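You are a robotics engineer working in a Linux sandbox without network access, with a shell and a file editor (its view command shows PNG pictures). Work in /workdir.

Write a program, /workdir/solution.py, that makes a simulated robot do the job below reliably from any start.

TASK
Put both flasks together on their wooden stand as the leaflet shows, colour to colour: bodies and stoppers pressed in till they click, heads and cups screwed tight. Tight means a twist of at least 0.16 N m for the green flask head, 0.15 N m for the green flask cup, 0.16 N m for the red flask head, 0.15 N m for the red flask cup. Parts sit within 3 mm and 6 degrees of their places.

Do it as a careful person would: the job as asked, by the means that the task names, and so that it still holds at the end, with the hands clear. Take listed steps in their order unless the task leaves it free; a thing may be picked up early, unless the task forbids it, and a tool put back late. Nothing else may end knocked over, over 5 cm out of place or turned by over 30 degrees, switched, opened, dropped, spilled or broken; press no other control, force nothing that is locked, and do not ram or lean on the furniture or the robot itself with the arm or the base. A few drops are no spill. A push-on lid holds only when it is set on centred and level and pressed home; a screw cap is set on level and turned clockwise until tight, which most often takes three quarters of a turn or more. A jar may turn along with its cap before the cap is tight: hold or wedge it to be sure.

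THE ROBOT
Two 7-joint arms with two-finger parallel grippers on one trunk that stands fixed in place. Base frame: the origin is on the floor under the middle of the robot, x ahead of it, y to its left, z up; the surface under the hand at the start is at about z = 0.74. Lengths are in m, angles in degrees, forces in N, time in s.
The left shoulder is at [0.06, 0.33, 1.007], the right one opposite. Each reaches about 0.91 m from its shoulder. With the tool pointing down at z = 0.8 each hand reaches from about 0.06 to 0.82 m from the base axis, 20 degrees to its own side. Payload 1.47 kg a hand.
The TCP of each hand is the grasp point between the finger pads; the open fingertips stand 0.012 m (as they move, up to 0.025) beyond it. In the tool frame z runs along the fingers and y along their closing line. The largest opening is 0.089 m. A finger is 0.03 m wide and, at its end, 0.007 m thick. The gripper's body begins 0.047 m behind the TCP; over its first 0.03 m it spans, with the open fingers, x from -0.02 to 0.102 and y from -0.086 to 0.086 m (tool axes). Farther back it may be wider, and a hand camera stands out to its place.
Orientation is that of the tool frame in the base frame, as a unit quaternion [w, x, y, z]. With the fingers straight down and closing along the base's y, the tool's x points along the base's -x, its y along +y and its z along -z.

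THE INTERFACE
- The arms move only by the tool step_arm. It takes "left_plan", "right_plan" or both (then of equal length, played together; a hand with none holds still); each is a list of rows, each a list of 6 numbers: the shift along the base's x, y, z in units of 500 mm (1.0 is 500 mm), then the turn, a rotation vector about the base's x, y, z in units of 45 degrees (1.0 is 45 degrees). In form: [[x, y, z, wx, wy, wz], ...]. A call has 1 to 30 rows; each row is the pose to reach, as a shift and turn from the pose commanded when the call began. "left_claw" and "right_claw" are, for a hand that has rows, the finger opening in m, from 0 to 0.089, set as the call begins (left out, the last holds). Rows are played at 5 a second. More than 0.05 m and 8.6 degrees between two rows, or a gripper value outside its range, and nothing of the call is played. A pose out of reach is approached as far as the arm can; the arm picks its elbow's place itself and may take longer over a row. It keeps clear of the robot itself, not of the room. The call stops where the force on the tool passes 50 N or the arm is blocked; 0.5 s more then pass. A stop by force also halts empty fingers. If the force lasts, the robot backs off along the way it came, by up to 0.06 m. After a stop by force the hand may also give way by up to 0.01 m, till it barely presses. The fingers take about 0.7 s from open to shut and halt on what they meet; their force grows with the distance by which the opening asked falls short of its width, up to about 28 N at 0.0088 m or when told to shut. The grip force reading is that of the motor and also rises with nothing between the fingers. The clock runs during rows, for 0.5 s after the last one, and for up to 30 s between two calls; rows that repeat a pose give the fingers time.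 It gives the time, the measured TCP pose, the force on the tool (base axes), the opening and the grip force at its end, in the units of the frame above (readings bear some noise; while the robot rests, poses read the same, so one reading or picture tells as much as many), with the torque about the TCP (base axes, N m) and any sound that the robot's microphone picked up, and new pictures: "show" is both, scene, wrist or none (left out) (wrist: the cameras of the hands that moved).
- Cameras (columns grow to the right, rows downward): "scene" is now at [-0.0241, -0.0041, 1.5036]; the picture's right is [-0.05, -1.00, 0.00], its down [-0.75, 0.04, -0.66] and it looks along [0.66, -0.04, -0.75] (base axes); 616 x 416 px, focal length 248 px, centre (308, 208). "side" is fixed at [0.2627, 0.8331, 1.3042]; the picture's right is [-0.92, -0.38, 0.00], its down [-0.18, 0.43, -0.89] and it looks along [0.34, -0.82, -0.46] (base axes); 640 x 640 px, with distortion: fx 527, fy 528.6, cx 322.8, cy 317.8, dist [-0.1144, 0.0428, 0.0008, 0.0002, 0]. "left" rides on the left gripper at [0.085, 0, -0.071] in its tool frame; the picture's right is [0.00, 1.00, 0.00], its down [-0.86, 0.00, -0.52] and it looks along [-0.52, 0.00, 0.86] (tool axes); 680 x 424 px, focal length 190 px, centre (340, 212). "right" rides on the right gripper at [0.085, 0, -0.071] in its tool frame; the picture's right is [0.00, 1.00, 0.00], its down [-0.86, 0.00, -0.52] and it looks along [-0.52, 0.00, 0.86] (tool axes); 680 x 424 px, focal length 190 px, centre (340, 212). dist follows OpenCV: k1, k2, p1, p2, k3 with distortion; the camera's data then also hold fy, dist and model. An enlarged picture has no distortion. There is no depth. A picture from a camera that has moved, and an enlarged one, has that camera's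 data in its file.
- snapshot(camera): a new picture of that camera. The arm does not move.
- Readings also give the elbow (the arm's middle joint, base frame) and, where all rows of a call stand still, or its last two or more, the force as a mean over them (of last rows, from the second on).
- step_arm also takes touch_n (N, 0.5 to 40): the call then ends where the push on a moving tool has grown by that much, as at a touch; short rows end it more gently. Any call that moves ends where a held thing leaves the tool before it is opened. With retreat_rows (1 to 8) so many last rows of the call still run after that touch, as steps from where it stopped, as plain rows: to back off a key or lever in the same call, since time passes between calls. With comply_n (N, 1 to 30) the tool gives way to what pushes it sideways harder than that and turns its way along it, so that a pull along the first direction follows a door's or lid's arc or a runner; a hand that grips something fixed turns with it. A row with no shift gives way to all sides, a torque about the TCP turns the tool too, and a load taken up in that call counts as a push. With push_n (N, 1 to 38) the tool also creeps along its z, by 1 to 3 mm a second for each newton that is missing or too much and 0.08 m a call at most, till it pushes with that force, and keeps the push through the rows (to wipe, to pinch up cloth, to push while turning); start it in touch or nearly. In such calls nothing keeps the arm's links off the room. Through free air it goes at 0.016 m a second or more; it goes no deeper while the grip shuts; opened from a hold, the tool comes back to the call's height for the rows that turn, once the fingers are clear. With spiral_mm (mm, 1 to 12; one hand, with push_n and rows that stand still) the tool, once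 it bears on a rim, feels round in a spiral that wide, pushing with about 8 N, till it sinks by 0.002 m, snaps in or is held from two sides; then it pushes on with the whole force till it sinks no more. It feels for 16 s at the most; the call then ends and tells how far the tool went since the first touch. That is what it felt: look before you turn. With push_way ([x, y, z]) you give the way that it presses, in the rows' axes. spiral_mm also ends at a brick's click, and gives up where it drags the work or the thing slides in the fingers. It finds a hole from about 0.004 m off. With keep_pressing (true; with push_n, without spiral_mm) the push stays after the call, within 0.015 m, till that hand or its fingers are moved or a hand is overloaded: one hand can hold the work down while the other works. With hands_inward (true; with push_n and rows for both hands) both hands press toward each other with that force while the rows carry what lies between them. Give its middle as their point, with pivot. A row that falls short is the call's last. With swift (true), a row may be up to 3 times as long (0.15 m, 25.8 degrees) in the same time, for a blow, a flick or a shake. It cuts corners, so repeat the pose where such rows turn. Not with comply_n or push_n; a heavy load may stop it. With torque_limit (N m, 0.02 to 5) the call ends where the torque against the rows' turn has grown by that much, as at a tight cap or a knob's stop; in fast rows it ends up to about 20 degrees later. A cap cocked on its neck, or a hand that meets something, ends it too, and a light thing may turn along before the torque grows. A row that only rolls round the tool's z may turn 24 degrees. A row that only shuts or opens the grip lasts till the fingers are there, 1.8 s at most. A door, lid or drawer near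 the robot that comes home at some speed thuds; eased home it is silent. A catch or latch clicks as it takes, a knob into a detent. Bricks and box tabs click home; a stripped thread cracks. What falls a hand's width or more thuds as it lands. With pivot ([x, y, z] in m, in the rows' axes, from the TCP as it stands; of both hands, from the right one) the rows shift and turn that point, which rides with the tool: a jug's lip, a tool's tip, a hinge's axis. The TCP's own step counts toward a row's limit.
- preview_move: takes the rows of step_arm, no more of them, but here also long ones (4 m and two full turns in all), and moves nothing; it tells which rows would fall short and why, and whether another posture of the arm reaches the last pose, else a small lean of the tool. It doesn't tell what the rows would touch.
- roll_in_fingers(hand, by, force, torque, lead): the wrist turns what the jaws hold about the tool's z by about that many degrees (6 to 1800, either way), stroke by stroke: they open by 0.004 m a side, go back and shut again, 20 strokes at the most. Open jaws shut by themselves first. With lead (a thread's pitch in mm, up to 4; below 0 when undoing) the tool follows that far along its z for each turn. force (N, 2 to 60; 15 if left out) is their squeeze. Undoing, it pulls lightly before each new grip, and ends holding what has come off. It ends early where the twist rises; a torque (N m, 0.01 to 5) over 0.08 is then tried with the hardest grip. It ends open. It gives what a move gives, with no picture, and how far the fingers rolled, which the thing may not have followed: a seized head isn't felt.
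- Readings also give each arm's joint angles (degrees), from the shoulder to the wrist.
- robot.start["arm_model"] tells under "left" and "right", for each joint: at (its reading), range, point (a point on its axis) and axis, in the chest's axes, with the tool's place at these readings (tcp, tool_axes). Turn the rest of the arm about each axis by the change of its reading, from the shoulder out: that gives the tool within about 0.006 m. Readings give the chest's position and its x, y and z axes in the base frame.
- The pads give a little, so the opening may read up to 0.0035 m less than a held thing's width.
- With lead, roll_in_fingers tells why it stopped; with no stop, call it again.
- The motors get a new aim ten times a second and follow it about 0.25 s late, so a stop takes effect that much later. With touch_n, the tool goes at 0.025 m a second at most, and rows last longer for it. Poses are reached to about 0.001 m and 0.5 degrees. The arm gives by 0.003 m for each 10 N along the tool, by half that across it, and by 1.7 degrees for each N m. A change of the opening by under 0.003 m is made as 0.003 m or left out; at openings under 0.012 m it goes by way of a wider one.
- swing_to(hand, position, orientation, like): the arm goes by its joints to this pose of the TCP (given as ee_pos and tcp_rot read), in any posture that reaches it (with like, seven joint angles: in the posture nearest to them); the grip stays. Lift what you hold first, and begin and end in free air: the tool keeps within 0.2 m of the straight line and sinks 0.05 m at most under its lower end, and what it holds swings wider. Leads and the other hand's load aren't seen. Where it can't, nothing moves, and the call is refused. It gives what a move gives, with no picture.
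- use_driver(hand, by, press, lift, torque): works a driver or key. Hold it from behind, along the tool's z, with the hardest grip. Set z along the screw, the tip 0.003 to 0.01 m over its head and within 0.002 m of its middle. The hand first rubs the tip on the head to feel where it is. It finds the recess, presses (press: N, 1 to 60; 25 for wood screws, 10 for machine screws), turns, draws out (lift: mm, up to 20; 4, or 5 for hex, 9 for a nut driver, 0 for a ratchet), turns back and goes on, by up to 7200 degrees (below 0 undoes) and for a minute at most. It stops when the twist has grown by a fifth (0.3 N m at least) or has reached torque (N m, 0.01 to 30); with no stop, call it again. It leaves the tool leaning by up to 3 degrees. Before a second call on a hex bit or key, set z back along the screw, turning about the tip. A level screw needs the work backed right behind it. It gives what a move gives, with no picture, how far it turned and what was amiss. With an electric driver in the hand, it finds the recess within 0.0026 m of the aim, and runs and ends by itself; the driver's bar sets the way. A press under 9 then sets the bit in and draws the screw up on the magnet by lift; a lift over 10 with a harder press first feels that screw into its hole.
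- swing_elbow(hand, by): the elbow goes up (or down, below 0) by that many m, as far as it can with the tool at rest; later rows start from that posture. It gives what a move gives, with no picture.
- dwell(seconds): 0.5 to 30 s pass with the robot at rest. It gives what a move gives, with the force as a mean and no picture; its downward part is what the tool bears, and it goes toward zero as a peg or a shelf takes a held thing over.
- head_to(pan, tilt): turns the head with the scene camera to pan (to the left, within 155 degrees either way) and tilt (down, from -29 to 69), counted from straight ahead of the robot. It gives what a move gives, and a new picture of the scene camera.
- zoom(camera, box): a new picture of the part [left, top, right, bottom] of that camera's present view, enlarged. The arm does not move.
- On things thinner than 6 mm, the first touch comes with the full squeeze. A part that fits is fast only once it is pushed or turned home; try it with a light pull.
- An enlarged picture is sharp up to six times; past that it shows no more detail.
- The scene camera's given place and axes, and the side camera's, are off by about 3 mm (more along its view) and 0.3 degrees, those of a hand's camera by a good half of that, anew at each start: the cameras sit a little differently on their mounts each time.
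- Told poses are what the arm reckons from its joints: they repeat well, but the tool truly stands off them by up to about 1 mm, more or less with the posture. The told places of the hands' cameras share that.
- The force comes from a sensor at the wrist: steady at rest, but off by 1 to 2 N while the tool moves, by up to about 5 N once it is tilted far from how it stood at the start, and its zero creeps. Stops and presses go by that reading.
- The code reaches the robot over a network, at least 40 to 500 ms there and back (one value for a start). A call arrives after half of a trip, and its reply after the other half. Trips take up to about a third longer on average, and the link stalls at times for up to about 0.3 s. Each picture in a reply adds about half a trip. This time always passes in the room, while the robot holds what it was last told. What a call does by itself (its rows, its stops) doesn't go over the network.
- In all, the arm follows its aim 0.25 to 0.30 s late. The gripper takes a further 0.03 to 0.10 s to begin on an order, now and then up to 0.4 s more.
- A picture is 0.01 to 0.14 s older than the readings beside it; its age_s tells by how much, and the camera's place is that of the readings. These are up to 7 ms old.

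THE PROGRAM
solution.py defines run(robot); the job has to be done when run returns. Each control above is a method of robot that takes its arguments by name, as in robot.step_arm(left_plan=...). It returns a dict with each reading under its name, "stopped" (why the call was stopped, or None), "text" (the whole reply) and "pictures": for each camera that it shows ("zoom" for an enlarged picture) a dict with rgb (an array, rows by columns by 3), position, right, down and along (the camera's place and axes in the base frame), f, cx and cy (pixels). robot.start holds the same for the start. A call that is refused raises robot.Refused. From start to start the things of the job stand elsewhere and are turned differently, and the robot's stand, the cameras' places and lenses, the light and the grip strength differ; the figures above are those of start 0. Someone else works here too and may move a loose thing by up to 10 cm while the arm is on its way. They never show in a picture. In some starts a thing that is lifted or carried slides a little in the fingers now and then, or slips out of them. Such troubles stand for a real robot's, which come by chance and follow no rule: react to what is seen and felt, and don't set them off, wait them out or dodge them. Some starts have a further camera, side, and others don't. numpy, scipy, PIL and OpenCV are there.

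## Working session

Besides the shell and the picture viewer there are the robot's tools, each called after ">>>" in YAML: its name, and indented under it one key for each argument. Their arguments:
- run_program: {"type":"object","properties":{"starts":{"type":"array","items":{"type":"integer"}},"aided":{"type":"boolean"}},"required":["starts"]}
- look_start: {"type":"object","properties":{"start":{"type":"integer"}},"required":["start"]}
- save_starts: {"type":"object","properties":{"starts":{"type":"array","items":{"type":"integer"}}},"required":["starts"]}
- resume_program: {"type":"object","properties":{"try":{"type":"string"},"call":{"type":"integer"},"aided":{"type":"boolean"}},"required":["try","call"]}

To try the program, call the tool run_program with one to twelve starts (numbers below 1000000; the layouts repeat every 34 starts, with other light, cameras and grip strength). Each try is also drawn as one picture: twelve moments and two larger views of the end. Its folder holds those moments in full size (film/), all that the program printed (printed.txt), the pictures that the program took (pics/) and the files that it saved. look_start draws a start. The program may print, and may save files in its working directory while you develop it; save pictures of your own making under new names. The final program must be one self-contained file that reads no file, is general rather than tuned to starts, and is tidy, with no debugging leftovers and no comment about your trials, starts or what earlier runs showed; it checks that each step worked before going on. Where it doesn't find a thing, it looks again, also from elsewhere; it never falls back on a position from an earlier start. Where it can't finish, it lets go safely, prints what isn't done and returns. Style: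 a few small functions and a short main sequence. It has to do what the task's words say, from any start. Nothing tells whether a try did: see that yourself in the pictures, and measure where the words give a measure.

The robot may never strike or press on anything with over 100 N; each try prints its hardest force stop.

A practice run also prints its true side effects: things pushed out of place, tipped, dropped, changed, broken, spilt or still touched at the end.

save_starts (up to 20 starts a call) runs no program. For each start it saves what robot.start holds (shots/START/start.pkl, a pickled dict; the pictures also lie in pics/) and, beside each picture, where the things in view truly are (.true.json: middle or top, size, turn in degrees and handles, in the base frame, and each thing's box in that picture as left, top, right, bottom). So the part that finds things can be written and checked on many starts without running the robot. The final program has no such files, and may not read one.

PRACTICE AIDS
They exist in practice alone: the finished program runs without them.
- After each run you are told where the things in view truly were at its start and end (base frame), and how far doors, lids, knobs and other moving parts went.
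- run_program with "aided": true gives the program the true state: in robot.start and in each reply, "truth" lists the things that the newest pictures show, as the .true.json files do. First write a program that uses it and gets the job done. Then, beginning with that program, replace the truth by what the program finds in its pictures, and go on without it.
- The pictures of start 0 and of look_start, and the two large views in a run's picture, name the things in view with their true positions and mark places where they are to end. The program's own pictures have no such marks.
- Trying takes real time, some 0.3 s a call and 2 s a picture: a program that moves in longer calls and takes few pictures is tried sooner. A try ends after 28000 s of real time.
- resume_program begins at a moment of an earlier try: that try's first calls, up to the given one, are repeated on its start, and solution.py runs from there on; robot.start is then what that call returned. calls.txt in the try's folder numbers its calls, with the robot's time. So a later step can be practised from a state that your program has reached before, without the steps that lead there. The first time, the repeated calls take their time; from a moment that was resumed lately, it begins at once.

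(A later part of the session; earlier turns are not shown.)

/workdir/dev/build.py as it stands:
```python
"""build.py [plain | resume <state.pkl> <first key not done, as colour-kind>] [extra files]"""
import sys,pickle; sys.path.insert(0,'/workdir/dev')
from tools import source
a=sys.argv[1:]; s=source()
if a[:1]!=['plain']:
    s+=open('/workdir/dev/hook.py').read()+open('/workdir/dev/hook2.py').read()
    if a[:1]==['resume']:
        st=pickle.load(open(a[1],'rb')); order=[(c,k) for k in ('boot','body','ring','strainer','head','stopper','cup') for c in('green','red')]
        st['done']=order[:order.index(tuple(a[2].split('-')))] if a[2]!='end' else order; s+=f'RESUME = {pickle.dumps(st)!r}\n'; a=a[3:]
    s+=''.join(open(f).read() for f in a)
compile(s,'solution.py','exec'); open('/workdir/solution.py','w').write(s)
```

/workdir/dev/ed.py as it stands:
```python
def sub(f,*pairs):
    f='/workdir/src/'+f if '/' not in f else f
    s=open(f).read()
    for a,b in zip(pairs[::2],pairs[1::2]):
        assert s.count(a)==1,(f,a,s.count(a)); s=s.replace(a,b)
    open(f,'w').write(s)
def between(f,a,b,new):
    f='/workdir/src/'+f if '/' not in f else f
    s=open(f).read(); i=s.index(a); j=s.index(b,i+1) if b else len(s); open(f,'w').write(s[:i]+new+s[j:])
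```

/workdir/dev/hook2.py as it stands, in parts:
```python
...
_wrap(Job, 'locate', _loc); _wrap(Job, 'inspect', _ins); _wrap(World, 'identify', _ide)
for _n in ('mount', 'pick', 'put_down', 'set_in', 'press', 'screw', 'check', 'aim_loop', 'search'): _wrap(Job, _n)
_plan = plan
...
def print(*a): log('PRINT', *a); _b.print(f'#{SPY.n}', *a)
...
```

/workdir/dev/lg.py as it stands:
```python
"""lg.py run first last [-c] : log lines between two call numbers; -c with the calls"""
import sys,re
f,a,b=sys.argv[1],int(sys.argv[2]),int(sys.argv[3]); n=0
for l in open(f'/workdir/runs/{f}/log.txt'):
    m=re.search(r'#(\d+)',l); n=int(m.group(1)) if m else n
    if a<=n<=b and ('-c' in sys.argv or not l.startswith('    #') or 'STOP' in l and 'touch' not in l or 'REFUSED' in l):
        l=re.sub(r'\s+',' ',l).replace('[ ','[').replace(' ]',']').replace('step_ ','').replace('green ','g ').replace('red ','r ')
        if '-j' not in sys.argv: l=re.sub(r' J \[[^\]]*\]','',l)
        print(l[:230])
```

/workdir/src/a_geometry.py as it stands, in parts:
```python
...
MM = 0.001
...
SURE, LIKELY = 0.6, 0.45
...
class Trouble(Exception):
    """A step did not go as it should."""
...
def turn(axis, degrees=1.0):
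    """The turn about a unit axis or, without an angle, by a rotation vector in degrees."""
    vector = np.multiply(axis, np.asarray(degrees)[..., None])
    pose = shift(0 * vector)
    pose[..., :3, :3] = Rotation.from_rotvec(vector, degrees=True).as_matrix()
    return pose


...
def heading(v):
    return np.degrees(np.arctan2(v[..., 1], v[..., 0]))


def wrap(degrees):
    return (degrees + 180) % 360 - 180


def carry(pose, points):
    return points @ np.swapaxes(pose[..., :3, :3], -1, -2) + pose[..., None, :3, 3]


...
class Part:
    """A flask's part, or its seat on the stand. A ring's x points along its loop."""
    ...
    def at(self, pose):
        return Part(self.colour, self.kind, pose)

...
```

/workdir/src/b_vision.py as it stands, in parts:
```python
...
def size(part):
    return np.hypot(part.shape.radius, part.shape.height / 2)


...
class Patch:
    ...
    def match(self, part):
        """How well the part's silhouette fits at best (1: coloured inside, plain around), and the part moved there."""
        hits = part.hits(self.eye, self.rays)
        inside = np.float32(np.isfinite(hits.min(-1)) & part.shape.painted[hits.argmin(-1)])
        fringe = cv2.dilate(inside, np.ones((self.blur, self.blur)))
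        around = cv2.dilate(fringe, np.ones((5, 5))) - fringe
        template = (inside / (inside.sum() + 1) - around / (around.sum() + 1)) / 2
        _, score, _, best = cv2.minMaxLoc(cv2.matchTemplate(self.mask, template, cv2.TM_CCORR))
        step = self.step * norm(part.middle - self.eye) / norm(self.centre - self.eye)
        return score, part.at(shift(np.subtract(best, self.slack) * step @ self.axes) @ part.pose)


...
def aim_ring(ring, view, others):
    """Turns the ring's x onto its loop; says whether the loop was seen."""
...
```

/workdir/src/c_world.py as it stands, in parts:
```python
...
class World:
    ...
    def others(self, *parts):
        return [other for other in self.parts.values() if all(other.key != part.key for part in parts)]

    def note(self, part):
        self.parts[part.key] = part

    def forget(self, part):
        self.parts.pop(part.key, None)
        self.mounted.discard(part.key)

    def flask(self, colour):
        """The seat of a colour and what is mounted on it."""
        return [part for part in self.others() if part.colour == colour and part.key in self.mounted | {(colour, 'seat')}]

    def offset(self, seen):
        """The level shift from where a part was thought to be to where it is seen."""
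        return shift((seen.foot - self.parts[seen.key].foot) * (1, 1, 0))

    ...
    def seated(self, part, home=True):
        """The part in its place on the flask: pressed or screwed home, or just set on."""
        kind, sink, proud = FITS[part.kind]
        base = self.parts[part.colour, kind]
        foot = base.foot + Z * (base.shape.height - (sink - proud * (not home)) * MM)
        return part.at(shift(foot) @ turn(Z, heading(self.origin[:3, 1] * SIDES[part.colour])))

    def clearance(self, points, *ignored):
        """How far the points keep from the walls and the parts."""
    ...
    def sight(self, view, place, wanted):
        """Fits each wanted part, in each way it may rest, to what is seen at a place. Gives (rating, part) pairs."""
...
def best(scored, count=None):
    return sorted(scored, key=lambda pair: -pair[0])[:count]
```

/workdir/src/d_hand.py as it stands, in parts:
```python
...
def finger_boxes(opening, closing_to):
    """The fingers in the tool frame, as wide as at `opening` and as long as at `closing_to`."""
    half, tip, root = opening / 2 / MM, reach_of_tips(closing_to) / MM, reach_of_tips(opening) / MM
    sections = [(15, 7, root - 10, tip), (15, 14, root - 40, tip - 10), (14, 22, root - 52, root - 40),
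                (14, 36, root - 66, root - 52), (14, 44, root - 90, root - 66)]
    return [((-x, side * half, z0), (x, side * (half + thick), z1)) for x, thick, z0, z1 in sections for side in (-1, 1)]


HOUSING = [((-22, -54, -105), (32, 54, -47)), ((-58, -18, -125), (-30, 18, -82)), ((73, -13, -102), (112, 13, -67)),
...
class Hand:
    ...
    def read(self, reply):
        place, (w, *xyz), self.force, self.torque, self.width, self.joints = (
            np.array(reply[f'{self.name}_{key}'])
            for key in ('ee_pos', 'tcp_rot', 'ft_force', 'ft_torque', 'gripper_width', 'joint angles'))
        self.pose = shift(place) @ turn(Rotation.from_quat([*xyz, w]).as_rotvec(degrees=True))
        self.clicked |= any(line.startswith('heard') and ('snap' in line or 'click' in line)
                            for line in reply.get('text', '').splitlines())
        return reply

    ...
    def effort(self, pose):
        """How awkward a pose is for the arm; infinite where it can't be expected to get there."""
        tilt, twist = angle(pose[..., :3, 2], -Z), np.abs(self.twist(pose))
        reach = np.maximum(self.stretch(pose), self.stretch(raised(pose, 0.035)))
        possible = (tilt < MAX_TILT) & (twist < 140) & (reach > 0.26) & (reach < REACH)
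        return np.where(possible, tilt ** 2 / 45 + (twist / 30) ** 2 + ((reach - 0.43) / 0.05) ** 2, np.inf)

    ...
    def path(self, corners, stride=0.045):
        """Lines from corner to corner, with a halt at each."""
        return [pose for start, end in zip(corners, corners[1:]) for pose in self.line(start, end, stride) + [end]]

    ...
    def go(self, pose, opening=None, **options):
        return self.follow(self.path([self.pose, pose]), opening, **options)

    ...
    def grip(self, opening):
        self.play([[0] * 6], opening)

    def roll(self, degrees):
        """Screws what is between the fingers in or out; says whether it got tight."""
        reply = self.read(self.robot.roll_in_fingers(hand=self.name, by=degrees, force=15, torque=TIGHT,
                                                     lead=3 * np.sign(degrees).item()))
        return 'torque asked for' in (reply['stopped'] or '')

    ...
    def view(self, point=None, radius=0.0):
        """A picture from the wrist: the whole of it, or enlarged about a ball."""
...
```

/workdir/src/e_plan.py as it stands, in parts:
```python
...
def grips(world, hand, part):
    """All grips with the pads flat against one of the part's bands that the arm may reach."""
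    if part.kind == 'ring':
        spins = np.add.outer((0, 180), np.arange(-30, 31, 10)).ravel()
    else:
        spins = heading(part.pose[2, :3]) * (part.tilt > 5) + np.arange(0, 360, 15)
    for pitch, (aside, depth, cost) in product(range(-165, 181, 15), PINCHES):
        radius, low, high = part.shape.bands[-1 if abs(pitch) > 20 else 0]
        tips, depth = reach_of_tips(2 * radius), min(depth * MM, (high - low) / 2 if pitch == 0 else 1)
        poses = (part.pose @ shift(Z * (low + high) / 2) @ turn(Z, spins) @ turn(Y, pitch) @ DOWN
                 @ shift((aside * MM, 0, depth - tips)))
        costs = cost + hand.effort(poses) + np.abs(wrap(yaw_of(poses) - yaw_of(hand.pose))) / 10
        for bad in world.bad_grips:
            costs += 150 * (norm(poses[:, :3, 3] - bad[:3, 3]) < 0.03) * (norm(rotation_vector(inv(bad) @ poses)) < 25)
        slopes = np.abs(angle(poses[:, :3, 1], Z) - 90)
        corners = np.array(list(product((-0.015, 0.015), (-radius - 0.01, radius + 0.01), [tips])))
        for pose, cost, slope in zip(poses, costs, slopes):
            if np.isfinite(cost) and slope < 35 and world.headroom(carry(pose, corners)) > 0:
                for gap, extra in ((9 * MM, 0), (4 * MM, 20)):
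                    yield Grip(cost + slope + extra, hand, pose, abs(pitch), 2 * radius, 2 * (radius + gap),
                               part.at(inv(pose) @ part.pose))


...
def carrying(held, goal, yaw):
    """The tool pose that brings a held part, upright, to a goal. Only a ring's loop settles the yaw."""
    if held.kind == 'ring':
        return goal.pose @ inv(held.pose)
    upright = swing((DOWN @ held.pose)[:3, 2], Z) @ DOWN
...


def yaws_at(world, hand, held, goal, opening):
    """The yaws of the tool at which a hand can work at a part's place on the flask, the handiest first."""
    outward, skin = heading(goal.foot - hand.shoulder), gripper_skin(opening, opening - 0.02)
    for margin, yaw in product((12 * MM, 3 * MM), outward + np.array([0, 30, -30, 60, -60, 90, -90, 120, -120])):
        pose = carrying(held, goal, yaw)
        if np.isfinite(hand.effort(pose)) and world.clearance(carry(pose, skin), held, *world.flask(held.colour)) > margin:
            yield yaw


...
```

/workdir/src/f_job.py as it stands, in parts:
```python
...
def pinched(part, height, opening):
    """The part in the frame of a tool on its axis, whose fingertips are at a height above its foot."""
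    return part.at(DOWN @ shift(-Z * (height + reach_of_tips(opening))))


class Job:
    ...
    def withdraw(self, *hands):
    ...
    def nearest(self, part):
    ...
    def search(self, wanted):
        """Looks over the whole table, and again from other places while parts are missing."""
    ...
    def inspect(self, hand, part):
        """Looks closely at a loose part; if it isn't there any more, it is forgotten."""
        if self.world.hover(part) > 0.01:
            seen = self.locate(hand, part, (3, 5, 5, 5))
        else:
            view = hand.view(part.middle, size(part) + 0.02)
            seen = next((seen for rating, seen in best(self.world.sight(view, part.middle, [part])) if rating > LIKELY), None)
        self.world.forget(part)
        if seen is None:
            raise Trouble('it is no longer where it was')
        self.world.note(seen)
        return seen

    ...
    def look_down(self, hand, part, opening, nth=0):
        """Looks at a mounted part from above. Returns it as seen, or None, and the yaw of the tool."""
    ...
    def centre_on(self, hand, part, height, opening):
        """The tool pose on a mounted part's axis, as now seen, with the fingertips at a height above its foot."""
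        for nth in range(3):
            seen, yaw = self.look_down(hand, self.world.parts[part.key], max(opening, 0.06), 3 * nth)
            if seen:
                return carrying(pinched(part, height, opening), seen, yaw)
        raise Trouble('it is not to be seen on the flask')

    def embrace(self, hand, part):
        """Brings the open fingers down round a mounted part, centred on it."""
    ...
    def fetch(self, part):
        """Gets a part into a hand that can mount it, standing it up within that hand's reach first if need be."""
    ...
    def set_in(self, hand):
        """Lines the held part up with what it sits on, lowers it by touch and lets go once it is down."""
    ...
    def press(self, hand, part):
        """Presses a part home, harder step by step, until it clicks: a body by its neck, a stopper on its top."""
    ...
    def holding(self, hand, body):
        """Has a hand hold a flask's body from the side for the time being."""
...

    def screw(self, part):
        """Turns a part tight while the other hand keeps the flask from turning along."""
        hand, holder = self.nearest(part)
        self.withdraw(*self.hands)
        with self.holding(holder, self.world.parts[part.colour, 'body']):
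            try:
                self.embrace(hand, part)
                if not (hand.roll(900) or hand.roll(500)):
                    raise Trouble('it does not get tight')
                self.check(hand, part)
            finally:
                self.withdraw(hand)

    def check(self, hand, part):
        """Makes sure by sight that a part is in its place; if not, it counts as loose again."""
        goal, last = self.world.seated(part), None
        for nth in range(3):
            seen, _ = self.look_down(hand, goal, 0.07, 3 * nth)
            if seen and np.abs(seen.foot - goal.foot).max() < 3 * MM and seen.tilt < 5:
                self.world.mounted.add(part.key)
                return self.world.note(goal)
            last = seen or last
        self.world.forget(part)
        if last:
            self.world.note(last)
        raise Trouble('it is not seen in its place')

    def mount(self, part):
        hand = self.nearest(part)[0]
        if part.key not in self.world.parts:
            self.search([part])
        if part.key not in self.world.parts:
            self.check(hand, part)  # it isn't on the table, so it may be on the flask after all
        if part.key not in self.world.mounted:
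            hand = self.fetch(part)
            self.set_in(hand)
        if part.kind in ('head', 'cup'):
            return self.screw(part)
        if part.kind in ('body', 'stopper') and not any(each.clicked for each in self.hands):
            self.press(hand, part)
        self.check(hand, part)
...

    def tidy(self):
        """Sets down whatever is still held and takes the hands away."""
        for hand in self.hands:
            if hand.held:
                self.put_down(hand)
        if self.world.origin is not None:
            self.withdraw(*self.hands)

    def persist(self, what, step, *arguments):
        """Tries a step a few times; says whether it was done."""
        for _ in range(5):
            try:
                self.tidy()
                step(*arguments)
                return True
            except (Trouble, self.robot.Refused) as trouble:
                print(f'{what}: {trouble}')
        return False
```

```bash
cd /workdir && cp -r src /tmp/src_025 && python3 - <<'E'
import sys; sys.path.insert(0,'dev')
from ed import sub, between
import inspect, ed; print(inspect.getsource(ed))
E
cat /tmp/mk.sh; sed -n 1,200p dev/t_mock.py | cut -c1-200 | head -150
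```

```text
def sub(f,*pairs):
    f='/workdir/src/'+f if '/' not in f else f
    s=open(f).read()
    for a,b in zip(pairs[::2],pairs[1::2]):
        assert s.count(a)==1,(f,a,s.count(a)); s=s.replace(a,b)
    open(f,'w').write(s)
def between(f,a,b,new):
    f='/workdir/src/'+f if '/' not in f else f
    s=open(f).read(); i=s.index(a); j=s.index(b,i+1) if b else len(s); open(f,'w').write(s[:i]+new+s[j:])

#!/bin/bash
# mk.sh seeds... : runs the mock on two cores
cd /workdir; a=(); b=(); i=0; for s in "$@"; do if (( i++ % 2 )); then a+=($s); else b+=($s); fi; done
timeout 570 python3 dev/t_mock.py ${a[@]} > /tmp/m1.txt 2>&1 &
timeout 570 python3 dev/t_mock.py ${b[@]} > /tmp/m2.txt 2>&1; wait
sort -n /tmp/m1.txt /tmp/m2.txt | sed 's/<<Both flasks are put together.>>/OK/' | cut -c1-300
"""t_mock.py seeds... : the job's logic on a perfect mock robot; seeds >= 34 also shove parts about"""
import sys,os; os.environ['OMP_NUM_THREADS']='1'
sys.path.insert(0,'/workdir/dev')
from tools import *
import t_plan
ns={}; exec(source()+os.environ.get('X',''),ns); globals().update(ns)
for k in ('World','Part'): setattr(t_plan,k,ns[k])
class R:
    class Refused(Exception): pass
    def __init__(s,st): s.start=st
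    def preview_move(s,**k):
        rows=list(k.values())[0]; assert len(rows)<=30,len(rows)
        return dict(text='every row is in reach')
S={}
def play(h,rows,opening=None,touch_n=None):
    rows=np.array(rows,float); assert len(rows)<=30
    P=np.array([shift(h.place+r[:3]*.5)@turn(r[3:]*45)@shift(-h.place)@h.pose for r in rows]); Q=np.concatenate([h.pose[None],P])
    assert norm(np.diff(Q[:,:3,3],axis=0)).max()<=0.05 and norm(rotation_vector(Q[1:]@inv(Q[:-1]))).max()<=8.6,'rows'
    assert h.stretch(P).max()<0.645,('reach',h.stretch(P).max())
    S['t']+=len(rows)*.2+.7
    for A,B in zip(Q,Q[1:]):
        for u in (.25,.5,.75,1): h.joints=track(h,h.joints,shift(A[:3,3]+u*(B[:3,3]-A[:3,3]))@turn(u*rotation_vector(B@inv(A)))@shift(-A[:3,3])@A,1+(u==1))
        watch(h,h.joints)
    h.pose=P[-1]
    if opening is not None: h.width=opening if opening else S['width']
    if touch_n in(3,4): h.pose=raised(h.pose,0.005 if touch_n==4 else max(-S['w'].hover(h.load),0)); return dict(stopped='touch')
    return dict(stopped=None)
Hand.play=play
def nudge(h,s): h.clicked=True
Hand.nudge=nudge; Hand.roll=lambda h,d:True
from kin import Arm as Kin,Rot
def track(h,q,T,n=2):
    a=S['arms'][h.name]; q=np.radians(q)[None]
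    for _ in range(n):
        x,Q,P,A=a.fk(q); e=np.r_[T[:3,3]-x[0],0.2*Rot.from_matrix(T[:3,:3]@Q[0].T).as_rotvec()]
        J=np.concatenate([np.cross(A[0],x-P[0]),0.2*A[0]],1).T; d=J.T@np.linalg.solve(J@J.T+1e-5*np.eye(6),e); q=q+d*min(1,0.4/max(np.abs(d).max(),1e-9))
    return np.degrees(q[0])
pose_dev=[0]
def low(k,v,tag=''):
    if v<S['min'].get(k,(9e9,))[0]: S['min'][k]=(round(v),S['tag']+tag)
def watch(h,q,swing=False):
    a=S['arms'][h.name]; x,Q,P,A=a.fk(np.radians(q)[None]); w=S['w']
    if h.name=='right': low('elbow',1e3*(P[0,3,1]-w.origin[1,3]+0.64),'*'*swing); low('wrist',1e3*(P[0,5,1]-w.origin[1,3]+0.64),'*'*swing)
    low('limit',np.minimum(q-np.degrees(a.lim[:,0]),np.degrees(a.lim[:,1])-q).min(),h.name[0]+'*'*swing); low('J3',-abs(q[2]),h.name[0])
    if swing:
        T=np.eye(4); T[:3,:3],T[:3,3]=Q[0],x[0]; low('swing',1e3*w.clearance(carry(T,gripper_skin(.089,.089))))
def swing_to(h,pose,like):
    q=h.arm.towards(np.array(like),pose,80); assert norm(S['arms'][h.name].fk(np.radians(q)[None])[0][0]-pose[:3,3])<2e-3,'ik'; S['t']+=2.5; S['n']=S.get('n',0)+1
    pose_dev[0]=pose[:3,3]
    for s in np.linspace(0,1,15): watch(h,h.joints+(q-h.joints)*s,True)
    h.pose,h.joints=pose,q
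_mount=Job.mount
def mount(j,p): S['tag']=f'{p.colour[0]}-{p.kind}'; return _mount(j,p)
Job.mount=mount
Hand.swing_to=swing_to
Job.close_ups=lambda *a:[]; SEARCH=[0]
def identify(w,v,wanted): SEARCH[0]+=1; return wanted if SEARCH[0]%3 else []
World.identify=identify
Job.locate=lambda j,h,p,*a:p.at(p.pose); Job.inspect=lambda j,h,p:p; Job.aim_loop=lambda j,c:None
_plan,_pd=plan,put_downs
def plan(w,hs,p):
    g,ok=_plan(w,hs,p); S['width']=g.width-0.001
    if len(hs)==1 and (not ok or not can_take(w,g,0.006)): S['log'].append(f'{p.colour[0]}-{p.kind}{p.tilt:.0f}{"" if ok else ">%d"%rest_for(p,g.pitch)}{"" if can_take(w,g,0.006) else "!"}')
    return g,ok
def put_downs(*a):
    r=_pd(*a); S['drop']=r[1]; return r
ns.update(plan=plan,put_downs=put_downs,print=lambda *a:S['log'].append('<<'+' '.join(map(str,a))+'>>'))
def shove(w,rng,n):
    loose=[p for p in w.others() if p.kind!='seat']
    for i in rng.permutation(len(loose))[:n]:
        p=loose[i]
        for _ in range(100):
            q=p.at(shift(turn(Z,rng.uniform(0,360))[:3,0]*rng.uniform(.05,.1))@about(p.middle,turn(Z,rng.uniform(-40,40)))@p.pose); q=q.at(raised(q.pose,0.03)); q=q.at(raised(q.pose,-w.hover(q)))
            if w.clearance(q.skin(),q)>0.015 and w.floors[2].distance(q.skin()).min()>0.015 and q.middle[0]<0.76: w.note(q); break
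if __name__=='__main__':
  for s in map(int,sys.argv[1:]):
    rng=np.random.default_rng(s); w=t_plan.world_of(s%34,rng); st=pickle.load(open(f'/workdir/shots/{s%34}/start.pkl','rb')); S.update(t=0,log=[],w=w,min={},tag='prep',arms={n:Kin(st,n) for n in('left
    if s>=34: shove(w,rng,14)
    def prepare(j):
        j.world=w
        for h in j.hands: h.swing_upright(lookout(0.55,0.15*h.side))
        j.withdraw(*j.hands); S['tag']='calib'
        for h in j.hands: j.calibrate(h); j.withdraw(h)
        S['tag']='search'; j.search([Part('green','boot')])
        for c in SIDES:
            for k in STEPS:
                if (c,k) not in w.parts: w.note(Part(c,k,shift([0.42,w.origin[1,3]+0.3*SIDES[c],TABLE]))); S['log'].append('unknown')
    Job.prepare=prepare
    try: run(R(pickle.load(open(f'/workdir/shots/{s%34}/start.pkl','rb'))))
    except AssertionError as e: S['log'].append(f'ASSERT {e}')
    print(s,'%.0fs'%(time.process_time()-t0),'t%.0f'%S['t'],'swings',S.pop('n'),*[f'{k} {v[0]} {v[1]};' for k,v in S['min'].items()],*[l for l in S['log'] if '<<' in l or 'ASS' in l],flush=True)
```

```bash
cd /workdir && python3 - <<'E'
import sys; sys.path.insert(0,'dev')
from ed import sub, between
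sub('f_job.py',
"""                return carrying(pinched(part, height, opening), seen, yaw)
        raise""",
"""                return carrying(pinched(part, height, opening), seen, yaw)
        self.world.forget(part)
        raise""",
"""            view = hand.view(part.middle, size(part) + 0.02)
            seen = next((seen for rating, seen in best(self.world.sight(view, part.middle, [part])) if rating > LIKELY), None)
""",
"""            sightings = self.world.sight(hand.view(part.middle, size(part) + 0.02), part.middle, [part])
            seen = next((seen for rating, seen in best(sightings) if rating > LIKELY), None)
""",
"for _ in range(5):\n            try:","for _ in range(8):\n            try:",
)
between('f_job.py','    def screw(self, part):','    def tidy(self):','''    def screw(self, part):
        """Turns a part tight while the other hand keeps the flask from turning along."""
        hand, holder = self.nearest(part)
        self.withdraw(*self.hands)
        with self.holding(holder, self.world.parts[part.colour, 'body']):
            try:
                self.embrace(hand, part)
                tight = hand.roll(900) or hand.roll(500)
                if not self.in_place(hand, part):
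                    self.back_off(hand, part)
                    raise Trouble('it is not seen in its place')
                if not tight:
                    raise Trouble('it does not get tight')
            finally:
                self.withdraw(hand)

    def back_off(self, hand, part):
        """Undoes a part that went on amiss, so that it can be set on anew."""
        if part.key in self.world.parts:
            self.embrace(hand, part)
            hand.roll(-900)
            hand.grip(hand.width + 0.016)

    def in_place(self, hand, part):
        """Says whether a part is seen in its place; if not, it counts as loose again."""
        goal, last = self.world.seated(part), None
        for nth in range(3):
            seen, _ = self.look_down(hand, goal, 0.07, 3 * nth)
            if seen and np.abs(seen.foot - goal.foot).max() < 3 * MM and seen.tilt < 5:
                self.world.mounted.add(part.key)
                self.world.note(goal)
                return True
            last = seen or last
        self.world.forget(part)
        if last:
            self.world.note(last)
        return False

    def check(self, hand, part):
        if not self.in_place(hand, part):
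            raise Trouble('it is not seen in its place')

    def mount(self, part):
        """Takes a part from wherever it is to its place on the flask, and makes it fast."""
        hand = self.nearest(part)[0]
        if part.key not in self.world.parts:
            self.search([part])
        if part.key not in self.world.parts:
            self.check(hand, part)  # it isn't on the table, so it may be on the flask after all
        if part.key not in self.world.mounted:
            hand = self.fetch(part)
            self.set_in(hand)
        if part.kind in ('head', 'cup'):
            return self.screw(part)
        if part.kind in ('body', 'stopper') and not any(each.clicked for each in self.hands):
            self.press(hand, part)
        self.check(hand, part)

    def aim_loop(self, colour):
        """Turns a finished flask in its seat, by its cup, if the ring's loop doesn't point outward."""
        cup, wanted = (self.world.seated(Part(colour, kind)) for kind in ('cup', 'ring'))
        hand = self.nearest(cup)[0]
        self.check(hand, cup)
        for nth in range(5):
            seen, _ = self.look_down(hand, cup, 0.07, nth)
            ring = wanted.at(self.world.offset(seen or cup) @ wanted.pose)
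            if aim_ring(ring, hand.view(ring.middle, 0.055), self.world.others(ring)):
                off = wrap(heading(wanted.pose[:3, 0]) - heading(ring.pose[:3, 0]))
                if abs(off) < 3:
                    return
                self.embrace(hand, cup)
                hand.grip(0)
                hand.go(hand.pose @ turn(Z, -np.clip(off, -90, 90)))
                hand.grip(hand.width + 0.016)
        raise Trouble('its loop does not point outward')

''')
sub('c_world.py',
"""        return [part for part in self.others() if part.colour == colour and part.key in self.mounted | {(colour, 'seat')}]
""",
"""        keys = self.mounted | {(colour, 'seat')}
        return [part for part in self.others() if part.colour == colour and part.key in keys]
""")
sub('d_hand.py',
"""    return [((-x, side * half, z0), (x, side * (half + thick), z1)) for x, thick, z0, z1 in sections for side in (-1, 1)]
""",
"""    return [((-x, side * half, z0), (x, side * (half + thick), z1))
            for x, thick, z0, z1 in sections for side in (-1, 1)]
""",
"""        place, (w, *xyz), self.force, self.torque, self.width, self.joints = (
            np.array(reply[f'{self.name}_{key}'])
            for key in ('ee_pos', 'tcp_rot', 'ft_force', 'ft_torque', 'gripper_width', 'joint angles'))
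""",
"""        place, (w, *xyz), self.force, self.width, self.joints = (
            np.array(reply[f'{self.name}_{key}'])
            for key in ('ee_pos', 'tcp_rot', 'ft_force', 'gripper_width', 'joint angles'))
""")
sub('e_plan.py',
"""    for margin, yaw in product((12 * MM, 3 * MM), outward + np.array([0, 30, -30, 60, -60, 90, -90, 120, -120])):
        pose = carrying(held, goal, yaw)
        if np.isfinite(hand.effort(pose)) and world.clearance(carry(pose, skin), held, *world.flask(held.colour)) > margin:
""",
"""    own = [held] + world.flask(held.colour)
    for margin, yaw in product((12 * MM, 3 * MM), outward + np.array([0, 30, -30, 60, -60, 90, -90, 120, -120])):
        pose = carrying(held, goal, yaw)
        if np.isfinite(hand.effort(pose)) and world.clearance(carry(pose, skin), *own) > margin:
""",
"""    for pitch, (aside, depth, cost) in product(""","""    for pitch, (aside, depth, risk) in product(""",
"costs = cost + hand.effort(poses)","costs = risk + hand.effort(poses)")
sub('b_vision.py',
"_, score, _, best = cv2.minMaxLoc","_, score, _, peak = cv2.minMaxLoc",
"np.subtract(best, self.slack)","np.subtract(peak, self.slack)")
E
awk 'length>120{print FILENAME": "FNR": "length}' src/*; sed -i "s/'screw', 'check', 'aim_loop'/'screw', 'in_place', 'back_off', 'aim_loop'/" dev/hook*.py; grep -n "check" dev/hook*.py dev/stats.py | cut -c1-200; /tmp/mk.sh 15 18 21 22 25 27
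```

```text
dev/stats.py:8:        m=re.match(r'  (mount|pick|put_down|set_in|press|screw|check|aim_loop|search)\b(.*)',l)
15 39s t547 swings 60 limit 14 r-headl; J3 -56 calibr; swing 53 r-cup; elbow 272 prep*; wrist 218 search*; OK
18 66s t663 swings 66 limit 13 g-cupr; J3 -49 prepr; swing 53 r-cup; elbow 243 prep*; wrist 227 search*; OK
21 53s t597 swings 62 limit 13 g-cupr; J3 -66 r-ringr; swing 53 r-cup; elbow 216 prep*; wrist 202 r-body; OK
22 45s t605 swings 63 limit 12 r-cupr; J3 -66 g-ringl; swing 53 r-cup; elbow 156 prep*; wrist 191 r-cup*; OK
25 34s t542 swings 60 limit 14 r-headl; J3 -92 prepl; swing 53 r-cup; elbow 227 prep*; wrist 218 search*; OK
27 46s t624 swings 64 limit 13 g-cupr; J3 -58 prepr; swing 53 r-cup; elbow 287 prep*; wrist 227 search*; OK
```

```bash
cd /workdir && grep -n "mount \|screw \|set_in " runs/025_start4/log.txt | sed -n 14,40p; ls runs/025_start4 | grep state | sort -V | tr '\n' ' '
```

```text
339:  set_in right (after #286, t445)
351:  mount red strainer (after #296, t461)
382:  set_in right (after #319, t508)
394:  mount green head (after #329, t523)
405:  set_in left (after #336, t535)
412:  screw green head (after #342, t544)
437:  mount red head (after #365, t650)
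448:  set_in right (after #372, t660)
455:  screw red head (after #378, t670)
480:  mount green stopper (after #401, t769)
491:  set_in left (after #408, t782)
519:  mount red stopper (after #433, t813)
530:  set_in right (after #440, t825)
553:  mount green cup (after #460, t851)
564:  set_in right (after #467, t863)
571:  screw green cup (after #473, t872)
596:  mount red cup (after #496, t978)
607:  set_in right (after #503, t992)
614:  screw red cup (after #509, t1001)
state30.pkl state62.pkl state69.pkl state75.pkl state79.pkl state86.pkl state92.pkl state96.pkl state115.pkl state125.pkl state135.pkl state144.pkl state151.pkl state157.pkl state173.pkl state177.pkl state184.pkl state193.pkl state200.pkl state210.pkl state217.pkl state223.pkl state238.pkl state242.pkl state249.pkl state256.pkl state261.pkl state268.pkl state275.pkl state279.pkl state286.pkl state292.pkl state296.pkl state303.pkl state312.pkl state319.pkl state325.pkl state329.pkl state336.pkl state342.pkl state356.pkl state365.pkl state372.pkl state378.pkl state392.pkl state401.pkl state408.pkl state414.pkl state429.pkl state433.pkl state440.pkl state446.pkl state456.pkl state460.pkl state467.pkl state473.pkl state487.pkl state496.pkl state503.pkl state509.pkl state523.pkl state532.pkl state547.pkl 
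```

```bash
cd /workdir && cat > /tmp/x1.py <<'E'

_ip = Job.in_place; _F = {'g': 1, 'r': 1}
def _fake(job, hand, part):
    ok = _ip(job, hand, part)
    if part.key == ('green', 'head') and _F['g']:
        _F['g'] = 0; job.world.mounted.discard(part.key); return False
    return ok
Job.in_place = _fake
_em = Job.embrace
def _emb(job, hand, part):
    _em(job, hand, part)
    if part.key == ('red', 'head') and _F['r']:
        _F['r'] = 0
        hand.go(hand.pose @ turn(X, 9))
Job.embrace = _emb
STEPS = STEPS[:5]
Job.aim_loop = lambda *a: None
E
sed -i "s/screw|check|aim_loop/screw|in_place|back_off|aim_loop/" dev/stats.py; python3 dev/build.py resume runs/025_start4/state329.pkl green-head /tmp/x1.py && grep -n "^ *329\b" runs/025_start4/calls.txt | head -3; sed -n 325,332p runs/025_start4/calls.txt | cut -c1-160
```

```text
329:329 522.8 s swing_to
325 517.0 s step_arm
326 518.9 s step_arm
327 519.0 s zoom
328 520.6 s step_arm
329 522.8 s swing_to
330 523.5 s preview_move
331 527.0 s step_arm
332 527.2 s zoom
```

>>> resume_program:
  try: "025_start4"
  call: 329
  aided: true

```text
start 4: the program ran to its end; ended at 773 s after 102 calls; force stops 22, the hardest at 118 N; side effects: vf ring a is still touched; vf head a is still touched; picture: runs/026_start4/film.png
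truly, at the start (base frame, m): green flask boot middle [0.405, -0.146, 0.75], turned -176.0 degrees; green carry ring middle [0.475, -0.275, 0.753], turned -122.0 degrees; small tea strainer middle [0.714, -0.355, 0.771], turned -24.0 degrees; red flask boot middle [0.511, -0.489, 0.759], turned -32.0 degrees; red carry ring middle [0.463, 0.183, 0.754], turned -4.0 degrees; large tea strainer middle [0.699, 0.286, 0.771], turned -106.0 degrees; green flask body middle [0.682, 0.109, 0.773], turned -83.0 degrees; green flask head middle [0.591, 0.196, 0.768], turned -147.0 degrees; green spout stopper middle [0.692, 0.021, 0.758], turned -170.0 degrees; green flask cup middle [0.715, -0.119, 0.764], turned 77.0 degrees; red flask body middle [0.697, -0.433, 0.776], turned -42.0 degrees; red flask head middle [0.593, -0.393, 0.768], turned -116.0 degrees; red spout stopper middle [0.738, -0.25, 0.758], turned 51.0 degrees; red flask cup middle [0.603, 0.085, 0.764], turned -90.0 degrees; flask stand middle [0.603, -0.09, 0.758], turned -90.0 degrees; flask kit board middle [0.603, -0.09, 0.747], turned -90.0 degrees
truly, at the end (base frame, m): green flask boot middle [0.43, 0.031, 0.75], turned -139.0 degrees; green carry ring middle [0.424, 0.04, 0.85], turned 118.0 degrees; small tea strainer middle [0.429, 0.033, 0.854], turned 34.0 degrees; red flask boot middle [0.603, -0.151, 0.771], turned -13.0 degrees; red carry ring middle [0.603, -0.159, 0.887], turned -90.0 degrees; large tea strainer middle [0.604, -0.151, 0.893], turned -143.0 degrees; green flask body middle [0.429, 0.032, 0.806], turned -151.0 degrees; green flask head middle [0.428, 0.033, 0.88], turned -152.0 degrees; green spout stopper middle [0.692, 0.021, 0.758], turned -170.0 degrees; green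 flask cup middle [0.715, -0.119, 0.764], turned 78.0 degrees; red flask body middle [0.603, -0.151, 0.835], turned 74.0 degrees; red flask head middle [0.593, -0.393, 0.768], turned -116.0 degrees; red spout stopper middle [0.738, -0.25, 0.758], turned 51.0 degrees; red flask cup middle [0.603, 0.085, 0.764], turned -90.0 degrees; flask stand middle [0.603, -0.091, 0.758], turned -90.0 degrees; flask kit board middle [0.603, -0.09, 0.747], turned -90.0 degrees
#41 green head: it is not seen in its place
#58 green head: it does not go in
#60 green head: the right hand did not get through
#62 green head: the right hand did not get through
#64 green head: the right hand did not get through
#66 green head: the right hand did not get through
#68 green head: the right hand did not get through
#70 green head: the right hand did not get through
#72 red head: the right hand did not get through
#74 red head: the right hand did not get through
#76 red head: the right hand did not get through
#78 red head: the right hand did not get through
#80 red head: the right hand did not get through
#82 red head: the right hand did not get through
#84 red head: the right hand did not get through
#86 red head: the right hand did not get through
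#88 hands: the right hand did not get through
#90 hands: the right hand did not get through
#92 hands: the right hand did not get through
#94 hands: the right hand did not get through
#96 hands: the right hand did not get through
#98 hands: the right hand did not get through
#100 hands: the right hand did not get through
#102 hands: the right hand did not get through
#102 Not done: green head, red head
end t772 calls 102
```

```bash
cd /workdir && python3 dev/lg.py 026_start4 1 66 -c | cut -c1-230
```

```text
 #1 preview left every row is in reach 
 plan left direct=True cost 1 pitch 0 tilt 0 yaw -0 gap 9 roomy=True 0.4s 
 #2 t527 l plan=10 claw=0.066 [588.6 198. 851.1] F [-0.2 -0.2 0.] Tz 0.01 w 65.7 
 #3 inspect g head [123.6 123. 101.9 84.7 61.4] moved [0.1 -0.4 -0.] [590.1 196.1 768.] t0.0 ERR [-0.9 0.1 0.] t0 
 #4 preview left every row is in reach 
 plan left direct=True cost 1 pitch 0 tilt 0 yaw 0 gap 9 roomy=True 0.2s 
 #5 t529 l plan=2 claw=0.066 [589.8 196.7 851.2] F [-0.2 0. -0.1] Tz 0.01 w 65.7 
 #6 t533 l plan=3 touch_n=5 [590.3 196. 780.6] F [-0.5 -0.2 0.] Tz 0.01 w 65.7 
 #7 t534 l plan=1 claw=0.0 [590.3 196. 780.8] F [-0.4 -0.4 0.2] Tz 0.01 w 47.7 
 set_in left (after #7, t534) 
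 #8 t538 l plan=15 [603.2 -30.5 940.1] F [-0.4 -0.6 -0.5] Tz 0.01 w 47.7 
 #9 locate g head 1.14 moved [0.5 -0.3 0.7] [603.6 -30.7 928.1] t0.3 ERR [-0.4 0.3 1.1] t0 
 #10 locate g body 0.77 moved [-0.3 0.8 0.1] [602.7 -29.1 825.7] t0.1 ERR [-0.3 -0.1 -0.3] t0 
 #11 t540 l plan=2 [602.5 -29. 932.2] F [0. -0.4 -0.1] Tz 0.01 w 47.7 
 #12 t542 l plan=2 touch_n=4 [602.5 -29.3 912.3] F [-0.4 -0.3 0.9] Tz 0.02 w 47.7 STOP stopped in row 2 (left hand): the force on the tool changed 
 #13 t543 l plan=1 claw=0.0657 [602.4 -29.3 912.2] F [-0.4 -0.2 0.1] Tz 0.01 w 65.7 
 screw g head (after #13, t543) 
 #14 t546 l plan=6 [603.4 -29.7 1018.9] F [-0.2 -0.7 -0.3] Tz 0.00 w 65.7 
 #15 t548 swing l [330. 419.8 1030.] F [-0.5 -0.5 0.2] Tz 0.02 w 65.7 
 #16 t550 l plan=1 claw=0.089 [330.3 419.6 1030.] F [-0.4 -0.3 0.] Tz 0.01 w 88.8 
 #17 t552 swing l [449.5 121.3 1050.2] F [-0.2 -0.5 0.1] Tz 0.01 w 88.8 
 #18 t556 swing l [499.5 121.6 1020.1] F [-1.9 -1.9 0.9] Tz 0.32 w 88.8 
 #19 t558 l plan=7 [517.7 -24.1 834.4] F [-1.8 -2. 0.7] Tz 0.33 w 88.8 
 #20 locate g body 0.74 moved [-1.3 -1.4 -0.5] [601.5 -30.5 825.1] t0.1 ERR [-1.5 -0.5 -0.9] t0 
 #21 t563 l plan=3 touch_n=5 [595.6 -30.9 836.2] F [-1.7 -1.9 0.] Tz 0.31 w 88.8 
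 #22 t565 l plan=1 claw=0.0 [595.6 -30.5 835.9] F [-2.4 -1.1 2.7] Tz 0.32 w 47.7 
 #23 t569 r plan=14 claw=0.06 [603.3 -29.1 969.4] F [0.1 -0.4 0.3] Tz 0.02 w 60.3 
 #24 locate g head 1.12 moved [0.5 -2.7 0.4] [603.3 -31.8 899.9] t0.4 ERR [0.3 -0.8 -0.1] t0 
 #25 t570 r plan=2 claw=0.064 [603.3 -31.5 945.2] F [0. -0.5 0.6] Tz 0.02 w 64.5 
 #26 t572 r plan=2 touch_n=5 [603.2 -31.5 914.7] F [0.2 -0.5 0.1] Tz 0.03 w 64.5 
 #27 t633 roll_ r by=900 force=15 torque=0.25 lead=3 [603.1 -30.9 909.7] F [0.1 -0.4 0.3] Tz 0.02 w 70.8 STOP the twist at the wrist rose to the torque asked for fingers rolled: 712.0 
 in_place right g head (after #27, t633) 
 #28 t635 r plan=7 claw=0.07 [602.9 -29.2 961.2] F [-0.4 -0.4 0.1] Tz 0.02 w 70.8 
 #29 locate g head 1.08 moved [-0.2 -2.3 0.5] [602.6 -31.4 894.] t0.0 ERR [0.6 -0.4 -0.] t0 
 back_off right g head (after #29, t635) 
 #30 t637 r plan=2 claw=0.06 [602.9 -29. 963.6] F [-0.1 -0.6 0.3] Tz 0.02 w 59.7 
 #31 locate g head 1.06 moved [-0.3 -2.1 0.6] [602.5 -31.2 894.1] t0.1 ERR [0.5 -0.2 0.1] t0 
 #32 t638 r plan=2 claw=0.064 [602.5 -32. 938.6] F [0. -0.7 -0.2] Tz 0.02 w 63.6 
 #33 t640 r plan=2 touch_n=5 [602.5 -30.7 908.8] F [-0.1 -0.5 0.1] Tz 0.03 w 63.6 
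 #34 t700 roll_ r by=-900 force=15 torque=0.25 lead=-3 [601.6 -31.8 922.1] F [0.3 -0.5 0.] Tz 0.02 w 47.7 STOP it has come off its thread and is still held fingers rolled: -721.0 
 #35 t702 r plan=1 claw=0.0637 [601.6 -31.8 922.1] F [0.3 -0.5 0.3] Tz 0.03 w 63.6 
 #36 t703 r plan=5 [600.6 -32. 1020.8] F [0.1 -0.3 -0.1] Tz 0.02 w 63.9 
 #37 t707 swing r [330.3 -420.1 1029.8] F [-0.1 -0.3 0.2] Tz 0.03 w 63.9 
 #38 t709 l plan=1 claw=0.089 [595.5 -31.2 837.9] F [-2.1 -2. 0.3] Tz 0.34 w 88.8 
 #39 t710 l plan=3 [517.1 -23.9 835.2] F [-2.1 -2.1 0.4] Tz 0.35 w 88.8 
 #40 t712 l plan=7 [499.3 121.1 1020.] F [-2.2 -1.9 0.3] Tz 0.32 w 88.8 
 #41 t716 swing l [450.1 120.7 1050.3] F [-0.9 -0.7 -0.2] Tz 0.01 w 88.8 
PRINT g head: it is not seen in its place 
 #42 t718 swing l [330.3 419.7 1029.9] F [-0.5 -0.6 -0.2] Tz 0.01 w 88.8 
 mount g head (after #42, t718) 
 pick g head (after #42, t718) 
 #43 preview right every row is in reach 
 plan right direct=True cost 9 pitch 0 tilt 0 yaw 0 gap 9 roomy=True 0.6s 
 #44 t722 r plan=12 claw=0.066 [602.2 -28.9 976.3] F [-0.2 -0.8 -0.3] Tz 0.03 w 66.9 
 #45 locate g head 1.08 moved [-0.6 -2.9 5.7] [602.2 -32.1 899.2] t0.1 ERR [-0.8 -0.1 -0.8] t0 
 #45 inspect g head [108. 107.7 27.6] moved [-0.6 -2.9 5.7] [602.2 -32.1 899.2] t0.1 ERR [-0.8 -0.1 -0.8] t0 
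 #46 preview right every row is in reach 
 plan right direct=True cost 9 pitch 0 tilt 0 yaw 0 gap 9 roomy=True 0.4s 
 #47 t724 r plan=2 claw=0.066 [602.6 -32.2 982.4] F [-0.1 -0.2 0.] Tz 0.02 w 66.9 
 #48 t728 r plan=3 touch_n=5 [602. -32.1 912.3] F [0.2 -0.6 0.1] Tz 0.03 w 66.9 
 #49 t730 r plan=1 claw=0.0 [602. -31.9 912.6] F [0.1 -0.5 0.] Tz 0.03 w 48.0 
 set_in right (after #49, t730) 
 #50 t733 r plan=10 [602.2 -29.2 940.8] F [-0.1 -0.4 -1.8] Tz 0.03 w 48.0 
 #51 locate g head 1.19 moved [0.1 -0.1 0.7] [602.6 -29.4 928.1] t0.1 ERR [-0.4 -0.4 0.1] t0 
 #52 locate g body 0.37 None 
 #53 t736 r plan=10 [602.9 -29.3 940.1] F [-0.2 -0.2 -1.8] Tz 0.03 w 48.0 
 #54 locate g head 1.15 moved [-0. 0. 0.] [603.3 -29.3 927.5] t0.1 ERR [0.3 -0.3 0.5] t0 
 #55 locate g body 0.39 None 
 #56 t741 r plan=14 [602.9 -28.3 940.2] F [-0.1 -0.5 -1.5] Tz 0.02 w 48.0 
 #57 locate g head 1.17 moved [-0. -0. -0.1] [603.1 -28.6 927.5] t0.2 ERR [0.1 -0.6 0.5] t0 
 #58 locate g body 0.32 None 
PRINT g head: it does not go in 
 put_down right (after #58, t741) 
 #59 preview right every row is in reach 
 #60 t745 r plan=14 [407.8 7.9 871.4] F [-1. -1. 2.2] Tz 0.05 w 48.3 STOP stopped in row 14 (right hand): the force on the tool passed 
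PRINT g head: the right hand did not get through 
 put_down right (after #60, t745) 
 #61 preview right every row is in reach 
 #62 t746 r plan=3 [410.3 14.7 857.2] F [-3.5 -3. 1.] Tz 0.06 w 67.5 STOP stopped in row 3 (right hand): the force on the tool passed 
PRINT g head: the right hand did not get through 
 put_down right (after #62, t746) 
 #63 preview right every row is in reach 
 #64 t748 r plan=3 [417.6 22.7 868.7] F [-0.8 -0.3 1.6] Tz 0.01 w 57.9 STOP stopped in row 3 (right hand): the force on the tool passed 
PRINT g head: the right hand did not get through 
 put_down right (after #64, t748) 
 #65 preview right every row is in reach 
 #66 t749 r plan=3 [420.4 25.2 871.5] F [-1.2 -2. 4.4] Tz 0.06 w 47.7 STOP stopped in row 3 (right hand): the force on the tool passed 
PRINT g head: the right hand did not get through 
 put_down right (after #66, t749) 
```

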